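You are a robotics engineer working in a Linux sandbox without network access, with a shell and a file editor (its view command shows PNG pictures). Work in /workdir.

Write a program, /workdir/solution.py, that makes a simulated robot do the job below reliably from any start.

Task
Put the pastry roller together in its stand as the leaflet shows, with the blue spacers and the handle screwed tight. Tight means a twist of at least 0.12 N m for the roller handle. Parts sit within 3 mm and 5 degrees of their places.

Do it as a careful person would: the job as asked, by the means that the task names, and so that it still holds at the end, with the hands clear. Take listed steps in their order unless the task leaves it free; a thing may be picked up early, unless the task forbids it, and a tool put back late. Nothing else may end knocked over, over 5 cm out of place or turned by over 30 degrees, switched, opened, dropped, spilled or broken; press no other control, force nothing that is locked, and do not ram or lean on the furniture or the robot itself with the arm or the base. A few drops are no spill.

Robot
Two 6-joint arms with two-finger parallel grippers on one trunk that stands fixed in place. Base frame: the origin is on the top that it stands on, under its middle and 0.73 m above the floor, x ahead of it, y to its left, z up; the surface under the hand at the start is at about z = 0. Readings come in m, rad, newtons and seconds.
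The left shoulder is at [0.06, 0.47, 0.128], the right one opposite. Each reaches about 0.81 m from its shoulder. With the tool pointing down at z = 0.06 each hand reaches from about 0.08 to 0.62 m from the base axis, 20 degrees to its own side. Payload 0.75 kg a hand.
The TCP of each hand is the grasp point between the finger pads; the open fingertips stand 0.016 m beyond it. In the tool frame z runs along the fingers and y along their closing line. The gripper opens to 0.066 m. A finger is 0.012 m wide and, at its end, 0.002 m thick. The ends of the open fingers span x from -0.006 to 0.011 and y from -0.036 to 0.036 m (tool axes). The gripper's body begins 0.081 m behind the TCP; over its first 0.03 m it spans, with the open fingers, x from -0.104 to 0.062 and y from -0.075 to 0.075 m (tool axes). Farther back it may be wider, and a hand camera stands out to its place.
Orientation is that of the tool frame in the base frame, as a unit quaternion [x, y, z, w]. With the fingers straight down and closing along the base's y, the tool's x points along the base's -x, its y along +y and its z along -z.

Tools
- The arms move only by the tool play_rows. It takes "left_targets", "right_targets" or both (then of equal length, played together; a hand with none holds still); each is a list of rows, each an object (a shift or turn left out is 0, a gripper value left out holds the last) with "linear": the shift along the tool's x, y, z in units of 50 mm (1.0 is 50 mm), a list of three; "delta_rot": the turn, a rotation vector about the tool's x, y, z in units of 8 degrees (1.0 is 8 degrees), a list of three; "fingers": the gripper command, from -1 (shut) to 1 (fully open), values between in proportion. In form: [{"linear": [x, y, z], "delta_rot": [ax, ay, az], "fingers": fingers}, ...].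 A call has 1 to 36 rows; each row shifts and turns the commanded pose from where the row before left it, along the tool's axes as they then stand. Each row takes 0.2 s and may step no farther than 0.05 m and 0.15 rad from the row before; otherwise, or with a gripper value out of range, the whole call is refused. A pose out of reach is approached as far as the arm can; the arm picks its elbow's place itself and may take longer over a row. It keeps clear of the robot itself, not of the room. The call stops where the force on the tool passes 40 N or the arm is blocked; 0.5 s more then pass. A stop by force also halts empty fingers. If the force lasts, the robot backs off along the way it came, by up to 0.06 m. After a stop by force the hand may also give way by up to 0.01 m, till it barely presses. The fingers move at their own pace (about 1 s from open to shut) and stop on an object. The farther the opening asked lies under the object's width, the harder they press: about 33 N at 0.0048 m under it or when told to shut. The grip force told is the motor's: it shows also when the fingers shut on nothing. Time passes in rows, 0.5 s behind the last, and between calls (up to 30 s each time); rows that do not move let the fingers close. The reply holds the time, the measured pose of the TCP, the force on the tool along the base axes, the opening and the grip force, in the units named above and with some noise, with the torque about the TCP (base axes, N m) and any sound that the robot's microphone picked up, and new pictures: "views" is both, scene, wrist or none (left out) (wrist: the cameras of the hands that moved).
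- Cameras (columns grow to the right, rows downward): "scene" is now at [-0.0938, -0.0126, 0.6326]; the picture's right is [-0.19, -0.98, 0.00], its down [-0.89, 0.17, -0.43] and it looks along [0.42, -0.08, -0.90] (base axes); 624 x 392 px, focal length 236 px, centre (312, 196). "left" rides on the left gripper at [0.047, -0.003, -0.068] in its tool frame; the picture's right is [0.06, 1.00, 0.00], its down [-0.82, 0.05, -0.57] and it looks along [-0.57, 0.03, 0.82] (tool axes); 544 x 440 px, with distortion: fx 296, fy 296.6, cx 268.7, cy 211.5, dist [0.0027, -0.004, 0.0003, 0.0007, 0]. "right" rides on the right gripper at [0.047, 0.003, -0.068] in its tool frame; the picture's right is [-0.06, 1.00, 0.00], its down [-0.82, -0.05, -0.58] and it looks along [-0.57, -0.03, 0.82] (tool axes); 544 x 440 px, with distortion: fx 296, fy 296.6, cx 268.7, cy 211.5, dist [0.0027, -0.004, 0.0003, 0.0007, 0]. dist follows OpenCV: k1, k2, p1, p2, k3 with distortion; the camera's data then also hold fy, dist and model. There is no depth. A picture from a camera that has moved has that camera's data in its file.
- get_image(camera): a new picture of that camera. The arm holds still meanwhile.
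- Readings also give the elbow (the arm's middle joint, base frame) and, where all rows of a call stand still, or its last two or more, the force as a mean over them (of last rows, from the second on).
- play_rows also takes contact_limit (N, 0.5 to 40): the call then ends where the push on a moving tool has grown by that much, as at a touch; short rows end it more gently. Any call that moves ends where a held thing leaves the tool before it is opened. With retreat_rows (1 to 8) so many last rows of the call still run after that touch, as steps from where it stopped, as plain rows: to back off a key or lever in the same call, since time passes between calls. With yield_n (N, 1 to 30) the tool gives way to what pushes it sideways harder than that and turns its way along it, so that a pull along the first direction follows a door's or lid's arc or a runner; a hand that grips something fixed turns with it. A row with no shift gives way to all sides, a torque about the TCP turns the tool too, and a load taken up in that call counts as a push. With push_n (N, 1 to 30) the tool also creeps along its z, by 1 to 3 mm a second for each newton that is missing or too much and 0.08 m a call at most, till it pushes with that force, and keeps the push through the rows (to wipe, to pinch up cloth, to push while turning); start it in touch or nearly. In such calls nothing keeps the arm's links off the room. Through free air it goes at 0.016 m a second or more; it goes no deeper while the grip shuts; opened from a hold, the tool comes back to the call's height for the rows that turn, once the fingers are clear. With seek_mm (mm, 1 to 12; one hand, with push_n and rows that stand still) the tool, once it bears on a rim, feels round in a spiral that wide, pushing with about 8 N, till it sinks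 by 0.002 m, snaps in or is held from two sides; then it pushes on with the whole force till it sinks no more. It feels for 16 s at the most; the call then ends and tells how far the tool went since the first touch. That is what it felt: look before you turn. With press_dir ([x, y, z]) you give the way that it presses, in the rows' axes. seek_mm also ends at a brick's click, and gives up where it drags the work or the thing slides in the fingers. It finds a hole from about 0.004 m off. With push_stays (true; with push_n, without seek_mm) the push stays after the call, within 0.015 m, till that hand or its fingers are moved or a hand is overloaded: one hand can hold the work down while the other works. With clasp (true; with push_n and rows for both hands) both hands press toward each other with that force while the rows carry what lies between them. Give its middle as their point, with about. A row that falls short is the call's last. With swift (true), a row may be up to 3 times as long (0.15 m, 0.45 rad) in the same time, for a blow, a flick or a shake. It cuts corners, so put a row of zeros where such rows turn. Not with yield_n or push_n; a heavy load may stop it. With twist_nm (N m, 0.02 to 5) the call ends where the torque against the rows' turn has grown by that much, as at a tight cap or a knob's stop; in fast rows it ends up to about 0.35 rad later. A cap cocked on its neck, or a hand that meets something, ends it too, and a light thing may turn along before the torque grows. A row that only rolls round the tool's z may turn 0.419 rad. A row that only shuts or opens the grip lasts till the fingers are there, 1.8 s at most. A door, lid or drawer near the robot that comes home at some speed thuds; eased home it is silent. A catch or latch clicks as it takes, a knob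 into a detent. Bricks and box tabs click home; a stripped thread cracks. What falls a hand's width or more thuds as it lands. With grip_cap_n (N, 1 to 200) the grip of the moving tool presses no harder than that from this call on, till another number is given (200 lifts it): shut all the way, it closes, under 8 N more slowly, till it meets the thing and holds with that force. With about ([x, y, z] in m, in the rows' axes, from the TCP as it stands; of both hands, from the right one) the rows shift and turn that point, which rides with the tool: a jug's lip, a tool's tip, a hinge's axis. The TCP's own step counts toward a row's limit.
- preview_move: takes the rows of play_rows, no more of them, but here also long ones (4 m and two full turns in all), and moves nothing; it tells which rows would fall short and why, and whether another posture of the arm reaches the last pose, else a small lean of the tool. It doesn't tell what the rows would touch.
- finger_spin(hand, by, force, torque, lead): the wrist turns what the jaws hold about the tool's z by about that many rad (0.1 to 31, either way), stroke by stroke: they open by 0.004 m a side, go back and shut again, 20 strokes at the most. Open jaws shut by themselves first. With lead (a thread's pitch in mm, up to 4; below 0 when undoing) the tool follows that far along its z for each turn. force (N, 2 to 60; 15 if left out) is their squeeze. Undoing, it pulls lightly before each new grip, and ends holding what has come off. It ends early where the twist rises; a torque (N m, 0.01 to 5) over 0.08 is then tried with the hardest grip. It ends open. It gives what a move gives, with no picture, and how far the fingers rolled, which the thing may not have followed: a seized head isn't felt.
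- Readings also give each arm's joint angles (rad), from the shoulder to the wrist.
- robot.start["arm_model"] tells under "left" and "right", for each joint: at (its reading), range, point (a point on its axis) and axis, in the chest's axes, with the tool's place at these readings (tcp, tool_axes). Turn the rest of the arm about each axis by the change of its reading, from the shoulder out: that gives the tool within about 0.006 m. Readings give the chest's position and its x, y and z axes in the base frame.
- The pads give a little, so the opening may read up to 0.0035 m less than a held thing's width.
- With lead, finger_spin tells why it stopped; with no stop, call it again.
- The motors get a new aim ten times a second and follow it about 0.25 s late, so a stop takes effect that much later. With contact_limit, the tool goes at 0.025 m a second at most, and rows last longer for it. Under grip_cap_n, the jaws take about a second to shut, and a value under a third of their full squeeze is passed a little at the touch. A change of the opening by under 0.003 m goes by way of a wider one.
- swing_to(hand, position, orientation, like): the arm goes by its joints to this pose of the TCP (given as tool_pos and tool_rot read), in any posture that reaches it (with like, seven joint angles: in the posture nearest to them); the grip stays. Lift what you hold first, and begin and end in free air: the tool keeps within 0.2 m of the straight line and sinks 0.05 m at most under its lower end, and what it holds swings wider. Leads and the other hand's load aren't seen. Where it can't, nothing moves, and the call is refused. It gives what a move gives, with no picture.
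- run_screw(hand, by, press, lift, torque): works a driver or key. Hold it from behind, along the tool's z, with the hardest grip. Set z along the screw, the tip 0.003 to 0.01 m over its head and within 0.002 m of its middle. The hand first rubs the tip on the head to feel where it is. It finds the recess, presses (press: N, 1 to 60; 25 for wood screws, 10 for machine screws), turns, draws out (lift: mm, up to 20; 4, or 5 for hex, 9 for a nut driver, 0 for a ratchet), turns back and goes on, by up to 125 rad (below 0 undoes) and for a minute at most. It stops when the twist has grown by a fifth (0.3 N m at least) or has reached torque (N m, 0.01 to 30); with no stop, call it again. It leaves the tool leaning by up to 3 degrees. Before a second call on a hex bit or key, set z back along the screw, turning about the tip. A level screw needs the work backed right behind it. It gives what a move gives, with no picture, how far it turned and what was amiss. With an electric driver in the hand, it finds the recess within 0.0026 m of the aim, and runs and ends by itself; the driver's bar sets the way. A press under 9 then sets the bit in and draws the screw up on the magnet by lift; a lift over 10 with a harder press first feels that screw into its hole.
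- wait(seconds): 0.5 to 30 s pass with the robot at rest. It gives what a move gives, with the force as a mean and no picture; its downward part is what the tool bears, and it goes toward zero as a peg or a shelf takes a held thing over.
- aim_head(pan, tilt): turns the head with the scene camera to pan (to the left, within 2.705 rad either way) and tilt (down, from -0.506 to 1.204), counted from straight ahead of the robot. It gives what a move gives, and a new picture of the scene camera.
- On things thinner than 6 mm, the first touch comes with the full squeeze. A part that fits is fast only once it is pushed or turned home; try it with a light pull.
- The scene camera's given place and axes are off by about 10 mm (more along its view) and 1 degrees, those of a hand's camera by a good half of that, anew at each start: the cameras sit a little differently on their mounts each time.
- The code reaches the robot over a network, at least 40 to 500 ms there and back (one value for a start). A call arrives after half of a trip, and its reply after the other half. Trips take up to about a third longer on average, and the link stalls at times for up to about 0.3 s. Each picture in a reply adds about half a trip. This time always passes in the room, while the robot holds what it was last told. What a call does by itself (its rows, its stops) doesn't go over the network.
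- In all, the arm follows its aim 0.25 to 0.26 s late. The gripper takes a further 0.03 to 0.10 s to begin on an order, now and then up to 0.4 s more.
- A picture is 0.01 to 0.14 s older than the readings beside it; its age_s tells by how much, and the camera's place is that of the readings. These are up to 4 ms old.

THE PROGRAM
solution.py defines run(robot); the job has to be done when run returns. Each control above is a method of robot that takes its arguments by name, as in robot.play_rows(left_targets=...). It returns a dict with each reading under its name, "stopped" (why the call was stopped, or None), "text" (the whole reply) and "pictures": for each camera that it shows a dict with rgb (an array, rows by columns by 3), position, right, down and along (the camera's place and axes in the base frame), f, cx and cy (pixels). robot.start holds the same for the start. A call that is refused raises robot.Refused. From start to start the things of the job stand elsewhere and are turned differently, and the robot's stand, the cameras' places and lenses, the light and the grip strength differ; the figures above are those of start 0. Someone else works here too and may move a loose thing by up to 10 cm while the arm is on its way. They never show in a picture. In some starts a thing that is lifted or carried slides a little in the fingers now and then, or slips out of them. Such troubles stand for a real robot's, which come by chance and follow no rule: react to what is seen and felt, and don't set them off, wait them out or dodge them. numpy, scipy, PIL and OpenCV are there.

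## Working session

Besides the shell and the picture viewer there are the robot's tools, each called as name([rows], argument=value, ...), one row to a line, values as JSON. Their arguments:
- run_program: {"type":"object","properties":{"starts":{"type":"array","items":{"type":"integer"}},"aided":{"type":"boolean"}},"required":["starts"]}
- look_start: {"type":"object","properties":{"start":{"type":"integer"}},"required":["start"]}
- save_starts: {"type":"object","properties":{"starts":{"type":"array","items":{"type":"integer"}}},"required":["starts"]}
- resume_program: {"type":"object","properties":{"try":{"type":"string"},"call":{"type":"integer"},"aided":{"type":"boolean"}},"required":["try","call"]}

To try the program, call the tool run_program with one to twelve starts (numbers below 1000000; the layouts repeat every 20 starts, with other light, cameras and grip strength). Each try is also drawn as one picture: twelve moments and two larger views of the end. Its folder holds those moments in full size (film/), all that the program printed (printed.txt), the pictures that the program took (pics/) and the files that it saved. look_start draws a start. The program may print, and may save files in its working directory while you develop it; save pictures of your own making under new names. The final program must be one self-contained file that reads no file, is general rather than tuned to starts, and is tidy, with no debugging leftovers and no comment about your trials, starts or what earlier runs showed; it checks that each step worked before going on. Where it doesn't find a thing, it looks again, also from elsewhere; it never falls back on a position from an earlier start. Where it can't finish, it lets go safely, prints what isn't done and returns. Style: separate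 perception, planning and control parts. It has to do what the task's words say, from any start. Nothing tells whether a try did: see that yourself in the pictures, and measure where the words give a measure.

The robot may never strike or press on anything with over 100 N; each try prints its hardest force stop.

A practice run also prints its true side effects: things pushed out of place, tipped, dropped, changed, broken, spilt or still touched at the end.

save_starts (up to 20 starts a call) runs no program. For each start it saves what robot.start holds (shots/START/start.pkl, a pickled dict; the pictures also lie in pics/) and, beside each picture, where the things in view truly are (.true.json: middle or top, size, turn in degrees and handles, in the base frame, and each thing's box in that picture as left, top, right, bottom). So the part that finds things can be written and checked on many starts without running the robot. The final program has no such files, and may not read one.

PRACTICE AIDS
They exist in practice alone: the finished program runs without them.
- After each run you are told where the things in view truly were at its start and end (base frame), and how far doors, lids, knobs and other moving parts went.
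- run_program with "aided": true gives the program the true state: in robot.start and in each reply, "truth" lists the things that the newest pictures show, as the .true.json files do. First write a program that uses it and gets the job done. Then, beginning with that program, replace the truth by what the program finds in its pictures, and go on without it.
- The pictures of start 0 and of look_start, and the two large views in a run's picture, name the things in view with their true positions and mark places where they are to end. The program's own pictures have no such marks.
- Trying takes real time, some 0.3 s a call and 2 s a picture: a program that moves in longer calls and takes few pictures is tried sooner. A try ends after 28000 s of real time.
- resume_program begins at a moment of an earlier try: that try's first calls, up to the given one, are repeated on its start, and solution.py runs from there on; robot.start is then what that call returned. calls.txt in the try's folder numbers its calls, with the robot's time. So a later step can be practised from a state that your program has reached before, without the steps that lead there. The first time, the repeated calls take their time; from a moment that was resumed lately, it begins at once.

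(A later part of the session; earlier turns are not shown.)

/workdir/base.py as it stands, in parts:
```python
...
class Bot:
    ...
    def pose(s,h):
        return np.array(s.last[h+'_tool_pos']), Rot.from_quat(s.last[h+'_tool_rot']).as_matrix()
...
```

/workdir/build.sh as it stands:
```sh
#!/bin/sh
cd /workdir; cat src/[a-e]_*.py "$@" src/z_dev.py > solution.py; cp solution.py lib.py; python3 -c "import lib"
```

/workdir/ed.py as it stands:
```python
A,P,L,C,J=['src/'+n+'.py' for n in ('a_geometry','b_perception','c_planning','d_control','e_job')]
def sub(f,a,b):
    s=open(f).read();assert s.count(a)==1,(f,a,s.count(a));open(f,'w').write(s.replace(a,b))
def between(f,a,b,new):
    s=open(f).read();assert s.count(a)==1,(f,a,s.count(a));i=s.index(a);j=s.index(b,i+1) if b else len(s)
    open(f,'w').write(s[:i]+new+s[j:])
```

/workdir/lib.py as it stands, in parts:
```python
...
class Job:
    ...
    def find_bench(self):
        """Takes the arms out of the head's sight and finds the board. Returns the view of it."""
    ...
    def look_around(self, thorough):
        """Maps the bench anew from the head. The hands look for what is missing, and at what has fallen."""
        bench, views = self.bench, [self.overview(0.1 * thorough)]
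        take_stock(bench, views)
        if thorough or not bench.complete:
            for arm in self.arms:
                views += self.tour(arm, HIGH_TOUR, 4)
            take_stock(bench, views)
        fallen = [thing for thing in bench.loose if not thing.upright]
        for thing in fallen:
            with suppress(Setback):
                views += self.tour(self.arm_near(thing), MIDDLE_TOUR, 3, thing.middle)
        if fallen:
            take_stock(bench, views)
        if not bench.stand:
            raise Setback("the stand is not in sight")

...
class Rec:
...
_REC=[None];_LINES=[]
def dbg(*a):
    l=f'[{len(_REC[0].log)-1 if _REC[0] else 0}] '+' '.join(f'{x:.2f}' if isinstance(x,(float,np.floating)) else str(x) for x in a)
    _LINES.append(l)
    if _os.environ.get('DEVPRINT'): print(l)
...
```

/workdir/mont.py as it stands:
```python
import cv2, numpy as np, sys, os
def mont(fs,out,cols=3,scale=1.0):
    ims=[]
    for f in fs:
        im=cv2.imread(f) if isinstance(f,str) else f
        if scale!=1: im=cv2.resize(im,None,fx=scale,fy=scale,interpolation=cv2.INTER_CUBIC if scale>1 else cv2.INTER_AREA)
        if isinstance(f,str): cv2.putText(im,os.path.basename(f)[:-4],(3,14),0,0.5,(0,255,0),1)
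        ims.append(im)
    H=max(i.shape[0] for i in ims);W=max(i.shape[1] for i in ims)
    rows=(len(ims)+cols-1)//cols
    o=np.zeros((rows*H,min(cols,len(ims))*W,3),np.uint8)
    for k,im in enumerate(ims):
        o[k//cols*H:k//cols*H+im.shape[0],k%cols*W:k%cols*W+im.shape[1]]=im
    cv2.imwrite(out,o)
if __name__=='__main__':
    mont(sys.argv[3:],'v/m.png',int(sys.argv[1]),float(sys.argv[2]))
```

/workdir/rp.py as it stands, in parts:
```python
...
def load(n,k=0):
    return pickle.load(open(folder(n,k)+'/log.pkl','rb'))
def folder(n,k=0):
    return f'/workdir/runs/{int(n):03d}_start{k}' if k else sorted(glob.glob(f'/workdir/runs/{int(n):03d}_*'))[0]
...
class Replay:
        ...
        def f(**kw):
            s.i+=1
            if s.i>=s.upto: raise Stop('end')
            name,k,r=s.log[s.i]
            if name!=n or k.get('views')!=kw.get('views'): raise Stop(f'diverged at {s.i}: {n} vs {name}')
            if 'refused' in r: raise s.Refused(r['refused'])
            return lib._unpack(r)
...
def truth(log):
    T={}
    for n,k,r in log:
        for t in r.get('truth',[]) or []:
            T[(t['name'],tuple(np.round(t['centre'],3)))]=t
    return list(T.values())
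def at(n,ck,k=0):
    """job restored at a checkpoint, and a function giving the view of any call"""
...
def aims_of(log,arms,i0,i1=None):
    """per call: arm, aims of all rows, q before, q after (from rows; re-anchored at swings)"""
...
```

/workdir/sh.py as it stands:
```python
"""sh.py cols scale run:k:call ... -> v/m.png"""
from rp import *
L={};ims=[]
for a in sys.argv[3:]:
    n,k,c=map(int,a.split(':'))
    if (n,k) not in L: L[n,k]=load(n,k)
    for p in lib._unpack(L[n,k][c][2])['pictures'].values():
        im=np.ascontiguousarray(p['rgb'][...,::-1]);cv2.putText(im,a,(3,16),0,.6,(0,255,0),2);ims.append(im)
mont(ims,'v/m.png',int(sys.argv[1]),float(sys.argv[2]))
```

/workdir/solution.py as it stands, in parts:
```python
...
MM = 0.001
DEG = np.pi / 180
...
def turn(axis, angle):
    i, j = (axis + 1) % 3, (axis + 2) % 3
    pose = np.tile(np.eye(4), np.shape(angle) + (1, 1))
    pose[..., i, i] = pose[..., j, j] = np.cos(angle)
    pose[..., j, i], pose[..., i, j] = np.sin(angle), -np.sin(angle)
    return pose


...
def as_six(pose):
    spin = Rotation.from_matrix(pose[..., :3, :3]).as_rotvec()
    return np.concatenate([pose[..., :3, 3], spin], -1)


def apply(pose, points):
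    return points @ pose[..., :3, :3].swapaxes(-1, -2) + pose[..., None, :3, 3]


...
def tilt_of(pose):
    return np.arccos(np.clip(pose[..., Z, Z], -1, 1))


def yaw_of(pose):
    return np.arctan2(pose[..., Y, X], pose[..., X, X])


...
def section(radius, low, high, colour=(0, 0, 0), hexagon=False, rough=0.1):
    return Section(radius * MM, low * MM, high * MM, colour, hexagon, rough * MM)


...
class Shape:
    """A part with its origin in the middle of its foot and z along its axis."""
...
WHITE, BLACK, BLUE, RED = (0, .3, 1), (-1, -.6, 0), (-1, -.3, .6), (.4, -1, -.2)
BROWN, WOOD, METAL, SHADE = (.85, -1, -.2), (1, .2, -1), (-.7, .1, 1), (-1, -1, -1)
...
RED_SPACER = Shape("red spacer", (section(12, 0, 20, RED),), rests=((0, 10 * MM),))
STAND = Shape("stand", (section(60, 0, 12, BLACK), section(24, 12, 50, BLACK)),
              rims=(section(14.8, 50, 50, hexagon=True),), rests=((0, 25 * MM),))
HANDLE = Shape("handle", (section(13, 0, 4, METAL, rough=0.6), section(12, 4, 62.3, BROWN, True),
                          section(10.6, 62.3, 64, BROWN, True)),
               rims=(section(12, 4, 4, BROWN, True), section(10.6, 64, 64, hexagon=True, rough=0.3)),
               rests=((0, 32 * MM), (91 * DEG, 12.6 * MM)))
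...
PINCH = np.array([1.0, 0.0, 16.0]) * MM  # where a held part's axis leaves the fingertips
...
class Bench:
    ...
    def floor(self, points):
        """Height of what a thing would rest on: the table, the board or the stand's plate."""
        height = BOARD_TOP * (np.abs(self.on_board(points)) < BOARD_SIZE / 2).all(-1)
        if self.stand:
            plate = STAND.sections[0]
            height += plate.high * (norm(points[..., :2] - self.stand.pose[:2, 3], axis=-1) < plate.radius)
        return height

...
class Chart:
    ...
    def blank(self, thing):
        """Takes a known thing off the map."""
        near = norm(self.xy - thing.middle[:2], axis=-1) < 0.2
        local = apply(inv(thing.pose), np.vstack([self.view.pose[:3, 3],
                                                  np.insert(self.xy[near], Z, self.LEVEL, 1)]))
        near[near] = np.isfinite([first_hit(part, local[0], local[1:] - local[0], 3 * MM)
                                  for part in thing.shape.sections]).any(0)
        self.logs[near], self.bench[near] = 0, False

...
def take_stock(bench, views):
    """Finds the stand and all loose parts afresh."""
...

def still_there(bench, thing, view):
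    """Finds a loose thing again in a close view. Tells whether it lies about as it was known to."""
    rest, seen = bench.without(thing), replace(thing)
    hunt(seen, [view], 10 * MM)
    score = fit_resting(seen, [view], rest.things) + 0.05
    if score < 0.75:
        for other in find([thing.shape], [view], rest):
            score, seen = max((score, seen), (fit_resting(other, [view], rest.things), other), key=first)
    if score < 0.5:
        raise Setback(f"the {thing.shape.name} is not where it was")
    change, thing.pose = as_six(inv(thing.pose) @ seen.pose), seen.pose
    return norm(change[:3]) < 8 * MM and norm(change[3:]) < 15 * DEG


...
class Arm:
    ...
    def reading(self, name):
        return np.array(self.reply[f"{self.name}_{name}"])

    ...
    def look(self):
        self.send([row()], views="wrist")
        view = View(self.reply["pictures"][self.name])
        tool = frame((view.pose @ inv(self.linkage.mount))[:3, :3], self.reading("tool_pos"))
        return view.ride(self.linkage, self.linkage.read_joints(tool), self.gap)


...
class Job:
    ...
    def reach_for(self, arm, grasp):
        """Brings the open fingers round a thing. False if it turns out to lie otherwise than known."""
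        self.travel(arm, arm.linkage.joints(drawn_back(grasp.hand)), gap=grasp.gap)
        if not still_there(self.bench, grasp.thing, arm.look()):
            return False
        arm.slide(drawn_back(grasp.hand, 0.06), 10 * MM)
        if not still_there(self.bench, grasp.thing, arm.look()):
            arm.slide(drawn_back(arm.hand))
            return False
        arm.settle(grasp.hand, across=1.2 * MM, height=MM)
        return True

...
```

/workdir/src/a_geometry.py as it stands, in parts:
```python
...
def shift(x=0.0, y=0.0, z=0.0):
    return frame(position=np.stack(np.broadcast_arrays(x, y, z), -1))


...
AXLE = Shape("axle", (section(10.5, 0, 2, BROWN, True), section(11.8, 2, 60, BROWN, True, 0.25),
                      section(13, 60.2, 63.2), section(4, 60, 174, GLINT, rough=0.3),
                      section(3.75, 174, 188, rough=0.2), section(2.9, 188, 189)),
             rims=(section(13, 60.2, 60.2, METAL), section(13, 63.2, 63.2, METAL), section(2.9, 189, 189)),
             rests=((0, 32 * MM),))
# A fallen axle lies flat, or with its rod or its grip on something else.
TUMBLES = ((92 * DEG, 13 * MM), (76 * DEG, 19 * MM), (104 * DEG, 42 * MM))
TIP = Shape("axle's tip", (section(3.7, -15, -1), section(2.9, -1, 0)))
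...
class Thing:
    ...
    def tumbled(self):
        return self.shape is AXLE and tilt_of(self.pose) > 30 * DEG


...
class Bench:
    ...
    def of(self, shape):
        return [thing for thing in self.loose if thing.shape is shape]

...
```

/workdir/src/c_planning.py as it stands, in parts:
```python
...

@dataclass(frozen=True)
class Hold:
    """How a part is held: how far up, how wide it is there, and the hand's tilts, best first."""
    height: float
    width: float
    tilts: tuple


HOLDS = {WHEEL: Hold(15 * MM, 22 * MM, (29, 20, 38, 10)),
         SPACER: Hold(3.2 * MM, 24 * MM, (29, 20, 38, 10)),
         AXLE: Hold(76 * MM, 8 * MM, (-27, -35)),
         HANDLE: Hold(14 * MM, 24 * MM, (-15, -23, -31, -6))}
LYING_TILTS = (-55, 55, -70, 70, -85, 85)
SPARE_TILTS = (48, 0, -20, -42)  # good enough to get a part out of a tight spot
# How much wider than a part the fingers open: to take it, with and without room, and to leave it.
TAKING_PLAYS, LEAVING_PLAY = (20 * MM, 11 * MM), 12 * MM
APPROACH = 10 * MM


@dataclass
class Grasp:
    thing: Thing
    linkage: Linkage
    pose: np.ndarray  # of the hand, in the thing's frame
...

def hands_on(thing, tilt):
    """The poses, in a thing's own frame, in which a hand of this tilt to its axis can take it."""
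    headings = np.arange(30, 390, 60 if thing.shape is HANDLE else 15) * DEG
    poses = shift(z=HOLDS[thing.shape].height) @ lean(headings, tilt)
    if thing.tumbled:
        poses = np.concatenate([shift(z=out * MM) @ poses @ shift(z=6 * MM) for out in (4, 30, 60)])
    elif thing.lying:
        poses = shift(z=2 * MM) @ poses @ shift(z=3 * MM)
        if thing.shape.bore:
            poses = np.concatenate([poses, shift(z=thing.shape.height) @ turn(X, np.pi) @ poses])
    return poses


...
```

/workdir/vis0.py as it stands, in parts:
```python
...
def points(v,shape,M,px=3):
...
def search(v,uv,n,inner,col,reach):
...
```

```bash
cd /workdir && export OMP_NUM_THREADS=1 && python3 - <<'E'
from ed import *
sub(A,'section(13, 60.2, 60.2, METAL), section(13, 63.2, 63.2, METAL), ','section(13, 60.2, 60.2, METAL), ')
E
./build.sh >/dev/null; cp final_v1.py solution.py; grep -a "calibrated\|settle\|fetch\|stock axle" runs/023_start76/dbg.txt | head -12 | sed 's/  */ /g' | cut -c1-250; python3 - <<'E'
import os;os.environ['DEVPRINT']=''
from rp import *
ck=min(int(f.split('_')[-1][:-4]) for f in glob.glob(folder(23,76)+'/ck_*'))
job,view,log=at(23,ck,76);a=job.arms[0]
for c in list(range(52,67,2))+[79,80]:
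    a.reply=log[c][2];print(c,apply(a.hand,PINCH[None])[0]*1000,a.q,a.reading('contact_force'))
E
python3 sh.py 3 0.9 23:83:231 23:83:233 23:83:236 23:76:51 23:76:53 23:76:76 && echo ok
```

```text
[5] stock axle [361.23 203.85 103.49] 0.23 25.00
[17] stock axle [374.38 207.1 103.58] 2.20 -8.02
[25] calibrated 1.00 0.96 [ 0.74 -0.02 0.03 0.29 -0.18 -0.29] [ -6.44 7.62 0.28 2.99 -0.65 0.51 9.42 5.46 -10.1 -16.58 9. -29.59 -4.11 6.11 -0.06 -1.73 -5.12 3.88 6.04 -0.41]
[39] stock axle [375.45 206.21 103.27] 0.04 -2.00
[47] calibrated 1.00 0.96 [ 0.49 0.02 0.72 0.03 -0.21 0.04] [ -0.74 7.16 -0.77 -2.92 5.15 1.18 21.66 -5.83 2.97 -56.29 5.5 -6.62 1.91 -20.53 6.69 0.44 8.73 -6.78 6.14 3.41]
[47] fetch axle left True [375.45 206.21 103.27] 0.04 tilt -27.00 28.00 [-0.54 0.08 2. -0.46 0.78 1.14]
[65] settle 11 [ -4.98 8.61 -10.38]
[70] stock axle [365.99 203.04 103.48] 1.35 27.01
[70] fetch axle left True [365.99 203.04 103.48] 1.35 tilt -27.00 28.00 [-0.69 0. 2.08 -0.11 0.61 0.27]
[72] fetch axle left True [375.48 205.88 103.31] 0.92 tilt -27.00 28.00 [-0.7 0. 2.1 0. 0.55 0.06]
[79] settle 3 [-0.09 1.08 -1.13]
[94] stock axle [366.13 203.07 103.48] 0.91 29.00
52 [378.69 205.61  88.87] [-0.52  0.12  1.91 -0.45  0.9   1.3 ] [-10.5   6.   -1.2]
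54 [376.64 206.2   83.42] [-0.53  0.12  1.93 -0.44  0.87  1.25] [-0.8  0.1  3.7]
56 [374.83 205.71  81.71] [-0.54  0.12  1.94 -0.44  0.88  1.26] [ 2.2 -0.4  4. ]
58 [378.28 202.51  89.72] [-0.54  0.11  1.92 -0.45  0.87  1.25] [ 6.8 -4.  17.6]
60 [378.82 200.85  90.95] [-0.54  0.11  1.92 -0.45  0.87  1.25] [ 2.5 -2.4 13.5]
62 [380.68 202.92  90.79] [-0.53  0.11  1.92 -0.45  0.87  1.26] [ 9.1 -5.  27.2]
64 [378.64 204.    90.59] [-0.53  0.11  1.93 -0.46  0.87  1.26] [ 8.3 -5.4 28.6]
66 [373.92 215.96  73.93] [-0.52  0.13  1.95 -0.43  0.88  1.26] [ 0.7  3.9 10.8]
79 [376.39 206.42  83.52] [-0.69  0.02  2.07 -0.03  0.59  0.13] [ 0.2 -0.4  5.4]
80 [375.8  206.06  83.23] [-0.69  0.02  2.07 -0.04  0.6   0.15] [-0.9 -0.3  6.5]
ok
```

View /workdir/v/m.png

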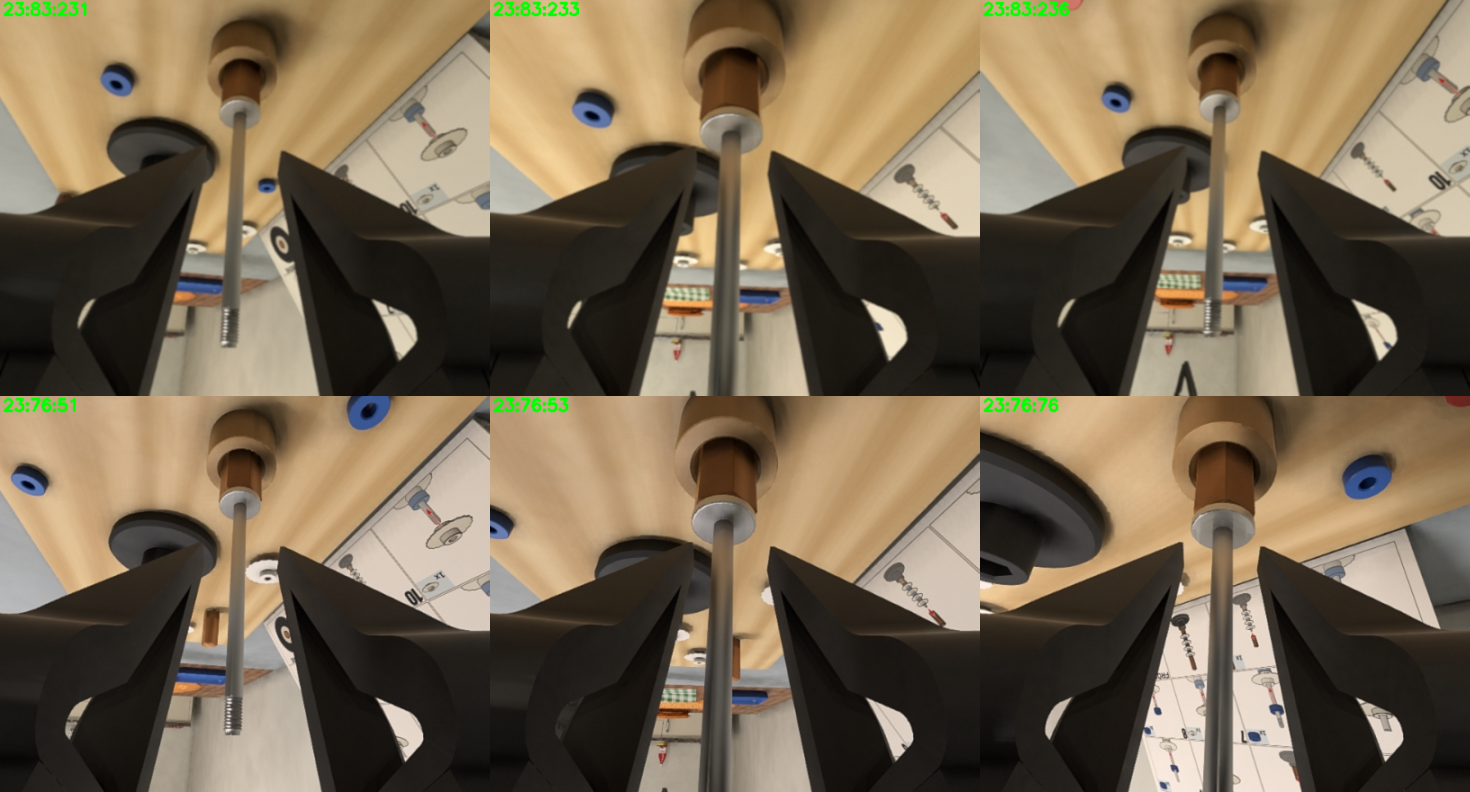

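```bash
cd /workdir && export OMP_NUM_THREADS=1 && python3 - <<'E'
import os;os.environ['DEVPRINT']=''
from rp import *
np.set_printoptions(precision=0,suppress=True,linewidth=200)
ck=min(int(f.split('_')[-1][:-4]) for f in glob.glob(folder(23,76)+'/ck_*'))
job,view,log=at(23,ck,76);a=job.arms[0];ax=job.bench.of(AXLE)[0]
for i,h,Aim,q0,q1,qr in aims_of(log,job.arms,ck,68):
    if i<52: continue
    a.reply=log[i][2];T=[t for t in log[i][2]['truth'] if 'axle' in t['name']][0]
    print(i,len(Aim),'q',q1*1000,'q-aim',(q1-Aim[-1])*1000,'F',a.reading('contact_force'),'T',a.reading('torque')*100,np.array(T['centre'])*1000,T['tilt'],'tip',(inv(a.hand)@ax.pose@shift(z=.189))[:3,3]*1000)
E
python3 - <<'E'
import glob,re
for f in sorted(glob.glob('/workdir/runs/*/dbg.txt')):
    cur=None
    for l in open(f):
        if 'fetch' in l: cur=l.split()[2]
        m=re.search(r'settle (\d+)',l)
        if m and int(m[1])>=9: print(f.split('/')[3],cur,re.sub(' +',' ',l.strip()))
E
```

```text
52 11 q [-522.  122. 1914. -454.  900. 1296.] q-aim [ 3.  2. 10.  2.  1. -2.] F [-10.   6.  -1.] T [  0. -23.   8.] [380. 200. 103.] 0 tip [-45.  -3. -83.]
53 2 q [-523.  122. 1913. -454.  901. 1295.] q-aim [ 3.  2.  9.  2.  1. -2.] F [-10.   5.  -0.] T [  2. -23.   9.] [380. 200. 103.] 0 tip [-45.  -3. -83.]
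54 7 q [-533.  119. 1935. -440.  871. 1245.] q-aim [-2.  2. -6. -2. -3. -6.] F [-1.  0.  4.] T [-14. -21.  18.] [380. 200. 103.] 0 tip [-47.  -1. -88.]
55 7 q [-535.  120. 1936. -440.  873. 1258.] q-aim [-0.  3. -4. -3. -1.  7.] F [ 0. -2.  4.] T [ -1. -35.   8.] [380. 200. 103.] 0 tip [-47.   0. -89.]
56 7 q [-535.  123. 1935. -441.  876. 1258.] q-aim [ 1.  6. -2. -3.  1.  7.] F [ 2. -0.  4.] T [-1. 15. -6.] [380. 200. 103.] 0 tip [-47.   1. -90.]
57 7 q [-543.  115. 1920. -444.  876. 1251.] q-aim [ -6.  -3. -13.  -6.   1.  -0.] F [ 7. -6. 16.] T [ 24.  18. -17.] [381. 201. 103.] 0 tip [-40.   0. -84.]
58 7 q [-536.  113. 1924. -447.  874. 1252.] q-aim [ -4.  -9. -17.  -9.  -1.   0.] F [ 7. -4. 18.] T [ 15.  32. -13.] [382. 202. 103.] 1 tip [-42.  -1. -83.]
59 7 q [-533.  130. 1940. -435.  878. 1249.] q-aim [-1.  3. -8.  3.  3. -2.] F [-0. -2.  4.] T [  2. -21.   8.] [380. 200. 103.] 0 tip [-50.   0. -94.]
60 7 q [-537.  114. 1920. -450.  873. 1252.] q-aim [ -2.  -7. -18. -13.  -2.   0.] F [ 2. -2. 14.] T [  6. -27.  11.] [382. 202. 103.] 2 tip [-41.  -1. -83.]
61 7 q [-534.  106. 1930. -449.  876. 1255.] q-aim [ -4. -18. -19. -12.   1.   4.] F [ 5. -4. 20.] T [ 28.  13. -10.] [381. 203. 104.] 2 tip [-43.   0. -82.]
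62 7 q [-530.  113. 1923. -455.  871. 1260.] q-aim [  1. -22. -27. -17.  -4.   9.] F [ 9. -5. 27.] T [ 43.  27. -25.] [383. 203. 104.] 3 tip [-43.  -3. -82.]
63 7 q [-533.  100. 1939. -454.  872. 1256.] q-aim [ -4. -37. -22. -16.  -2.   4.] F [ 3. -3. 29.] T [ 40.  21. -13.] [380. 204. 104.] 2 tip [-44.   2. -81.]
64 7 q [-529.  108. 1931. -456.  870. 1256.] q-aim [ -0. -30. -27. -19.  -5.   4.] F [ 8. -5. 29.] T [32. 18. -9.] [382. 204. 104.] 3 tip [-44.  -2. -81.]
65 7 q [-525.  126. 1956. -440.  878. 1260.] q-aim [  4. -10.  -7.  -2.   3.   8.] F [ 2. -1. 10.] T [ 14.   4. -12.] [380. 200. 103.] 0 tip [-56.   1. -95.]
66 2 q [-517.  126. 1954. -434.  877. 1256.] q-aim [ 11. -10.  -8.   4.   2.   5.] F [ 1.  4. 11.] T [-10. -12.   7.] [378. 198. 104.] 2 tip [-58.  -2. -93.]
67 2 q [-518.  125. 1956. -438.  887. 1256.] q-aim [ 10. -12.  -7.  -0.  12.   5.] F [-2.  4. 15.] T [  1. -19.   2.] [386. 198. 104.] 4 tip [-58.   0. -93.]
019_start33 wheel [153] settle 11 [-1.12 1.69 -2.93]
020_start50 blue [341] settle 11 [ 0.09 17.49 12.72]
020_start59 handle [262] settle 11 [-0.61 -0.2 3.28]
021_start56 wheel [336] settle 9 [-0.39 -0.42 1.2 ]
021_start56 handle [389] settle 9 [ 0.2 0.57 -1.79]
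021_start57 handle [468] settle 11 [ 1.7 -0.24 3.41]
021_start58 axle [67] settle 11 [-1.92 -6.26 6.12]
021_start65 wheel [385] settle 11 [-2. -0.57 -2.02]
021_start65 handle [468] settle 11 [-0.62 -3.63 3.55]
021_start68 handle [415] settle 10 [-1.26 1.25 1.95]
021_start70 axle [66] settle 11 [ 1.92 -1.29 4.62]
023_start76 axle [65] settle 11 [ -4.98 8.61 -10.38]
023_start76 wheel [266] settle 9 [-0.84 0.28 3.04]
023_start77 handle [583] settle 11 [-0.94 0.01 3.68]
023_start81 axle [131] settle 11 [1.58 0.51 0.03]
023_start81 handle [400] settle 9 [ 0.08 -0.17 -1.81]
023_start83 blue [429] settle 9 [ 0.14 -0.27 -0.51]
023_start83 handle [582] settle 10 [2.23 0.6 1.89]
023_start87 blue [321] settle 11 [0.53 0.31 2.74]
023_start87 handle [416] settle 11 [ 3.34 -0.52 3.41]
023_start87 handle [462] settle 11 [ 0. -0.25 4.73]
```

```bash
cd /workdir && export OMP_NUM_THREADS=1 && cat o27.py && python3 - <<'E'
from ed import *
sub(L,'AXLE: Hold(76 * MM, 8 * MM, (-27, -35)),','AXLE: Hold(76 * MM, 8 * MM, (-33, -40)),')
between(L,'@dataclass\nclass Grasp:','def hands_on','''@dataclass
class Grasp:
    thing: Thing
    linkage: Linkage
    pose: np.ndarray  # of the hand, in the thing's frame
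    gap: float
    final: bool  # whether the thing can be mounted as it is then held

    @property
    def hand(self):
        return self.thing.pose @ self.pose

    def follow(self, pose):
        """Goes along with the thing to a newly seen pose. False if that calls for a new plan."""
        before, turned = self.hand, yaw_of(inv(self.thing.pose) @ pose)
        self.thing.pose = pose
        if self.thing.shape is not HANDLE:
            self.pose = turn(Z, -turned) @ self.pose
        change = as_six(shift(*-PINCH) @ inv(before) @ self.hand @ shift(*PINCH))
        return norm(change[:3]) < 8 * MM and norm(change[3:]) < 15 * DEG


''')
sub(P,'''def still_there(bench, thing, view):
    """Finds a loose thing again in a close view. Tells whether it lies about as it was known to."""''','''def find_again(bench, thing, view):
    """The pose that a loose thing has in a close view; it may have been moved since it was seen."""''')
sub(P,'''    change, thing.pose = as_six(inv(thing.pose) @ seen.pose), seen.pose
    return norm(change[:3]) < 8 * MM and norm(change[3:]) < 15 * DEG
''','''    return seen.pose
''')
s=open(J).read().replace('if not still_there(self.bench, grasp.thing, arm.look()):','if not grasp.follow(find_again(self.bench, grasp.thing, arm.look())):');open(J,'w').write(s)
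sub(P,'''        """Takes a known thing off the map."""
''','''        """Takes a known thing off the map, but not the stand's plate, as a part may lie on that."""
''')
sub(P,'''                                  for part in thing.shape.sections]).any(0)''','''                                  for part in thing.shape.sections if part is not PLATE]).any(0)''')
sub(A,'''STAND = Shape("stand", (section(60, 0, 12, BLACK), section(24, 12, 50, BLACK)),''','''PLATE = section(60, 0, 12, BLACK)
STAND = Shape("stand", (PLATE, section(24, 12, 50, BLACK)),''')
sub(A,'''            plate = STAND.sections[0]
            height += plate.high * (norm(points[..., :2] - self.stand.pose[:2, 3], axis=-1) < plate.radius)''','''            height += PLATE.high * (norm(points[..., :2] - self.stand.pose[:2, 3], axis=-1) < PLATE.radius)''')
sub(A,'''# A fallen axle lies flat, or with its rod or its grip on something else.
TUMBLES = ((92 * DEG, 13 * MM), (76 * DEG, 19 * MM), (104 * DEG, 42 * MM))''','''# A fallen axle lies flat, has its rod or its grip on something else, or leans in the socket's mouth.
TUMBLES = ((92 * DEG, 13 * MM), (76 * DEG, 19 * MM), (104 * DEG, 42 * MM), (22 * DEG, 62 * MM))''')
sub(A,'return self.shape is AXLE and tilt_of(self.pose) > 30 * DEG','return self.shape is AXLE and not self.upright')
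E
grep -n "def hands_on" -B3 src/c_planning.py; ./build.sh >/dev/null; cp final_v1.py solution.py; python3 - <<'E'
import os;os.environ['DEVPRINT']=''
from rp import *
import time
for s,c0 in ((85,105),(92,192)):
    ck=min(int(f.split('_')[-1][:-4]) for f in glob.glob(folder(23,s)+'/ck_*'))
    job,view,log=at(23,ck,s);b=job.bench
    h=[i for i in range(c0,len(log)) if log[i][0]=='aim_head'][0]
    V=[view(i) for i in range(h,h+22) if log[i][2].get('pictures')][:9]
    print([ (t['centre'],t['tilt']) for t in log[h][2]['truth'] if 'axle' in t['name'] or 'stand' in t['name']],b.stand.middle*1000)
    for vs in (V[:1],V):
        t=time.time();n=len(lib._LINES);take_stock(b,vs);print('\n'.join(l for l in lib._LINES[n:] if 'axle' in l),len(b.loose),time.time()-t)
E
```

```text
"""survey regression: first head view, and replay of whole survey + first axle steps"""
import os;os.environ['DEVPRINT']='';os.environ['OFFLINE']='1'
from rp import *
import time
for a in sys.argv[1:]:
    n,s=map(int,a.split(':'));log=load(n,s);R=Replay(log);rec=lib._REC[0]=lib.Rec(R);job=Job(rec);t=time.time();k=len(lib._LINES)
    v=job.find_bench();take_stock(job.bench,[v]);b=job.bench
    T=log[R.i][2]['truth']
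    err=max(min([norm(t['centre']-x.middle) for t in T if x.shape.name in t['name']],default=1) for x in b.loose)
    print(s,'%.0fs'%(time.time()-t),len(b.loose),'err %.0f'%(err*1000),'tilted',[x.shape.name for x in b.loose if not x.upright],[l[l.index('] [')+2:-2] for l in lib._LINES[k:] if 'find axle' in l])
176-        return norm(change[:3]) < 8 * MM and norm(change[3:]) < 15 * DEG
177-
178-
179:def hands_on(thing, tilt):
[([0.332, -0.135, 0.14], 23)] [330.08 -97.24  34.4 ]
[48]  find axle [ 392. -228.] [0.51 0.53 0.56] 1
[48]  find axle [396.  50.] [0.43 0.37 0.41] 1
[48]  find axle [ 380. -132.] [0.66 0.63 0.62] 1
[48] stock axle [ 358.08 -127.89  103.3 ] 3.59 41.05 12 6.843317031860352
[48]  find axle [ 392. -228.] [0.39 0.39 0.4 ] 5
[48]  find axle [396.  50.] [0.2 0.2 0.2] 5
[48]  find axle [ 380. -132.] [0.16 0.14 0.14] 5
[48]  find axle [ 392. -228.] [0.09 0.18 0.2  0.2  0.17 0.15 0.15 0.17] 5
[48]  find axle [396.  50.] [0.09 0.18 0.15 0.17 0.13 0.13 0.14 0.16] 5
[48]  find axle [ 380. -132.] [0.17 0.19 0.12 0.2  0.13 0.21 0.75 0.33] 5
[48] stock axle [ 331.28 -132.5   140.61] 23.03 -91.08 12 106.40932369232178
[([0.292, -0.123, 0.142], 17)] [275.2  -95.17  34.29]
[48]  find axle [ 268. -450.] [0.42 0.4  0.39] 1
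[48]  find axle [342.  54.] [0.31 0.31 0.29] 1
[48]  find axle [ 326. -124.] [0.59 0.54 0.55] 1
[48] stock axle [ 306.02 -114.71  115.48] 1.02 38.00 12 6.633204221725464
[48]  find axle [ 268. -450.] [0.39 0.39 0.4 ] 5
[48]  find axle [342.  54.] [0.2  0.21 0.16] 5
[48]  find axle [ 326. -124.] [0.13 0.13 0.16] 5
[48]  find axle [ 268. -450.] [0.27 0.25 0.17 0.25 0.19 0.19 0.2  0.24] 5
[48]  find axle [342.  54.] [0.12 0.05 0.08 0.16 0.15 0.12 0.17 0.2 ] 5
[48]  find axle [ 326. -124.] [0.1  0.24 0.16 0.15 0.17 0.19 0.84 0.85] 5
[48] stock axle [ 287.38 -118.17  142.06] 16.86 -85.01 12 91.42237377166748
```

```bash
cd /workdir && export OMP_NUM_THREADS=1 && python3 - <<'E'
from ed import *
sub(J,'''The hands look for what is missing, and at what has fallen."""''','''The hands look for what is missing or may have fallen."""''')
sub(J,'''        fallen = [thing for thing in bench.loose if not thing.upright]
        for thing in fallen:''','''        doubtful = [thing for thing in bench.loose if thing.shape is AXLE or not thing.upright]
        for thing in doubtful:''')
sub(J,'        if fallen:\n','        if doubtful:\n')
E
./build.sh >/dev/null; cp final_v1.py solution.py
cat > o38.py <<'E'
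"""later head views: take_stock against truth"""
import os;os.environ['DEVPRINT']=''
from rp import *
for a in sys.argv[1:]:
    n,s=map(int,a.split(':'));cks=sorted(int(f.split('_')[-1][:-4]) for f in glob.glob(folder(n,s)+'/ck_*'));log=load(n,s);out=[]
    for h in [i for i in range(cks[1],len(log)) if log[i][0]=='aim_head'][:4]:
        job,view,log=at(n,max(c for c in cks if c<h),s);b=job.bench;T=log[h][2]['truth']
        try: take_stock(b,[view(h)])
        except Setback as e: out.append(str(e));continue
        off=[t['centre']-b.stand.middle for t in T if 'stand' in t['name']][0]
        err=[(round(1000*min([norm(t['centre']-x.middle-off) for t in T if x.shape.name in t['name']],default=1)),x.shape.name) for x in b.loose]
        out.append('%d: miss %d err %s'%(h,12-len(b.built)-len(b.loose),max(err)))
    print(s,' | '.join(out),flush=True)
E
(python3 o38.py 23:76 23:77 23:78 23:80 23:81 23:83 23:87 21:56 21:58 21:68 21:70 20:50 20:59 > v/a.txt 2>&1 &); python3 o27.py 23:76 23:77 23:78 23:80 23:81 23:83 23:85 23:87 23:92 23:93 21:70 20:50 20:59 | cut -c1-60; sleep 100; cat v/a.txt
```

```text
76 7s 12 err 17 tilted [] ['[0.68 0.67 0.56]', '[0.55 0.6  0
77 6s 12 err 19 tilted [] ['[0.68 0.71 0.7 ]', '[0.57 0.54 0
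78 6s 12 err 18 tilted [] ['[0.75 0.75 0.74]', '[0.56 0.54 0
80 6s 12 err 41 tilted [] ['[0.66 0.64 0.66]', '[0.73 0.71 0
81 6s 12 err 24 tilted [] ['[0.47 0.48 0.45]', '[0.7  0.77 0
83 4s 12 err 16 tilted [] ['[0.68 0.72 0.75]', '[0.42 0.43 0
85 8s 12 err 116 tilted [] ['[0.56 0.58 0.61]', '[0.67 0.67 
87 4s 12 err 37 tilted [] ['[0.72 0.71 0.77]', '[0.37 0.38 0
92 8s 12 err 120 tilted [] ['[0.68 0.77 0.81]', '[0.4  0.38 
93 8s 12 err 45 tilted [] ['[0.7  0.71 0.71]', '[0.38 0.38 0
70 3s 12 err 15 tilted [] ['[0.73 0.74 0.74]', '[0.42 0.42 0
50 3s 12 err 18 tilted [] ['[0.71 0.72 0.73]', '[0.4  0.42 0
59 3s 12 err 13 tilted ['handle'] ['[0.61 0.64 0.65]', '[0.4
Traceback (most recent call last):
  File "/workdir/o38.py", line 10, in <module>
    off=[t['centre']-b.stand.middle for t in T if 'stand' in t['name']][0]
        ~~~~~~~~~~~~~~~~~~~~~~~~~~~~~~~~~~~~~~~~~~~~~~~~~~~~~~~~~~~~~~~^^^
IndexError: list index out of range
```

```bash
cd /workdir && export OMP_NUM_THREADS=1 && sed -i "s/off=\[t\['centre'\]-b.stand.middle for t in T if 'stand' in t\['name'\]\]\[0\]/off=[t['centre']-b.stand.middle for r in log[:h+1] for t in r[2].get('truth',[]) if 'stand' in t['name']][-1]/" o38.py && (python3 o38.py 23:76 23:77 23:78 23:80 23:81 23:83 23:87 21:56 21:58 21:68 21:70 20:50 20:59 > v/a.txt 2>&1 &); python3 - <<'E'
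import os;os.environ['DEVPRINT']='';os.environ['OFFLINE']='1'
from rp import *
ims=[]
for s in (85,92):
    log=load(23,s);R=Replay(log);rec=lib._REC[0]=lib.Rec(R);job=Job(rec)
    v=job.find_bench();take_stock(job.bench,[v]);b=job.bench
    T=truth(log[:48])
    print(s,[(x.shape.name[:4],round(1000*min([norm(t['centre']-x.middle) for t in T if x.shape.name in t['name']],default=1))) for x in b.loose])
E
sleep 150; cat v/a.txt
```

```text
85 [('red ', 5), ('red ', 5), ('red ', 6), ('blue', 5), ('blue', 5), ('blue', 5), ('whee', 7), ('whee', 6), ('whee', 6), ('whee', 9), ('axle', 4), ('hand', 8)]
92 [('red ', 14), ('red ', 12), ('red ', 16), ('blue', 14), ('blue', 12), ('blue', 9), ('whee', 15), ('whee', 15), ('whee', 12), ('whee', 8), ('axle', 15), ('hand', 11)]
76 148: miss 0 err (3, 'wheel') | 196: miss 1 err (2, 'wheel')
77 319: miss 0 err (3, 'wheel') | 365: miss 0 err (4, 'blue spacer') | 561: miss 0 err (120, 'red spacer')
78 192: miss 0 err (2, 'red spacer') | 284: miss 0 err (2, 'red spacer') | 324: miss 0 err (2, 'red spacer')
80 171: miss 1 err (4, 'wheel') | 243: miss 0 err (6, 'blue spacer')
81 198: miss 0 err (1, 'wheel') | 345: miss 0 err (1, 'wheel')
83 373: miss 0 err (3, 'blue spacer') | 489: miss 0 err (1, 'wheel') | 559: miss 0 err (2, 'handle')
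87 139: miss 0 err (153, 'wheel') | 235: miss 1 err (7, 'red spacer') | 394: miss 0 err (7, 'red spacer') | 421: miss 0 err (8, 'red spacer')
56 178: miss 0 err (1, 'wheel') | 225: miss 0 err (1, 'wheel') | 360: miss 0 err (1, 'red spacer')
58 
68 112: miss 0 err (19, 'handle') | 127: miss 0 err (4, 'wheel') | 240: miss 0 err (3, 'wheel') | 344: miss 0 err (3, 'red spacer')
70 
50 221: miss 0 err (2, 'handle') | 229: miss 0 err (7, 'blue spacer') | 254: miss 0 err (7, 'blue spacer') | 279: miss 0 err (7, 'blue spacer')
59 
```

```bash
cd /workdir && ./build.sh x_mischief.py
```

```text
(no output)
```

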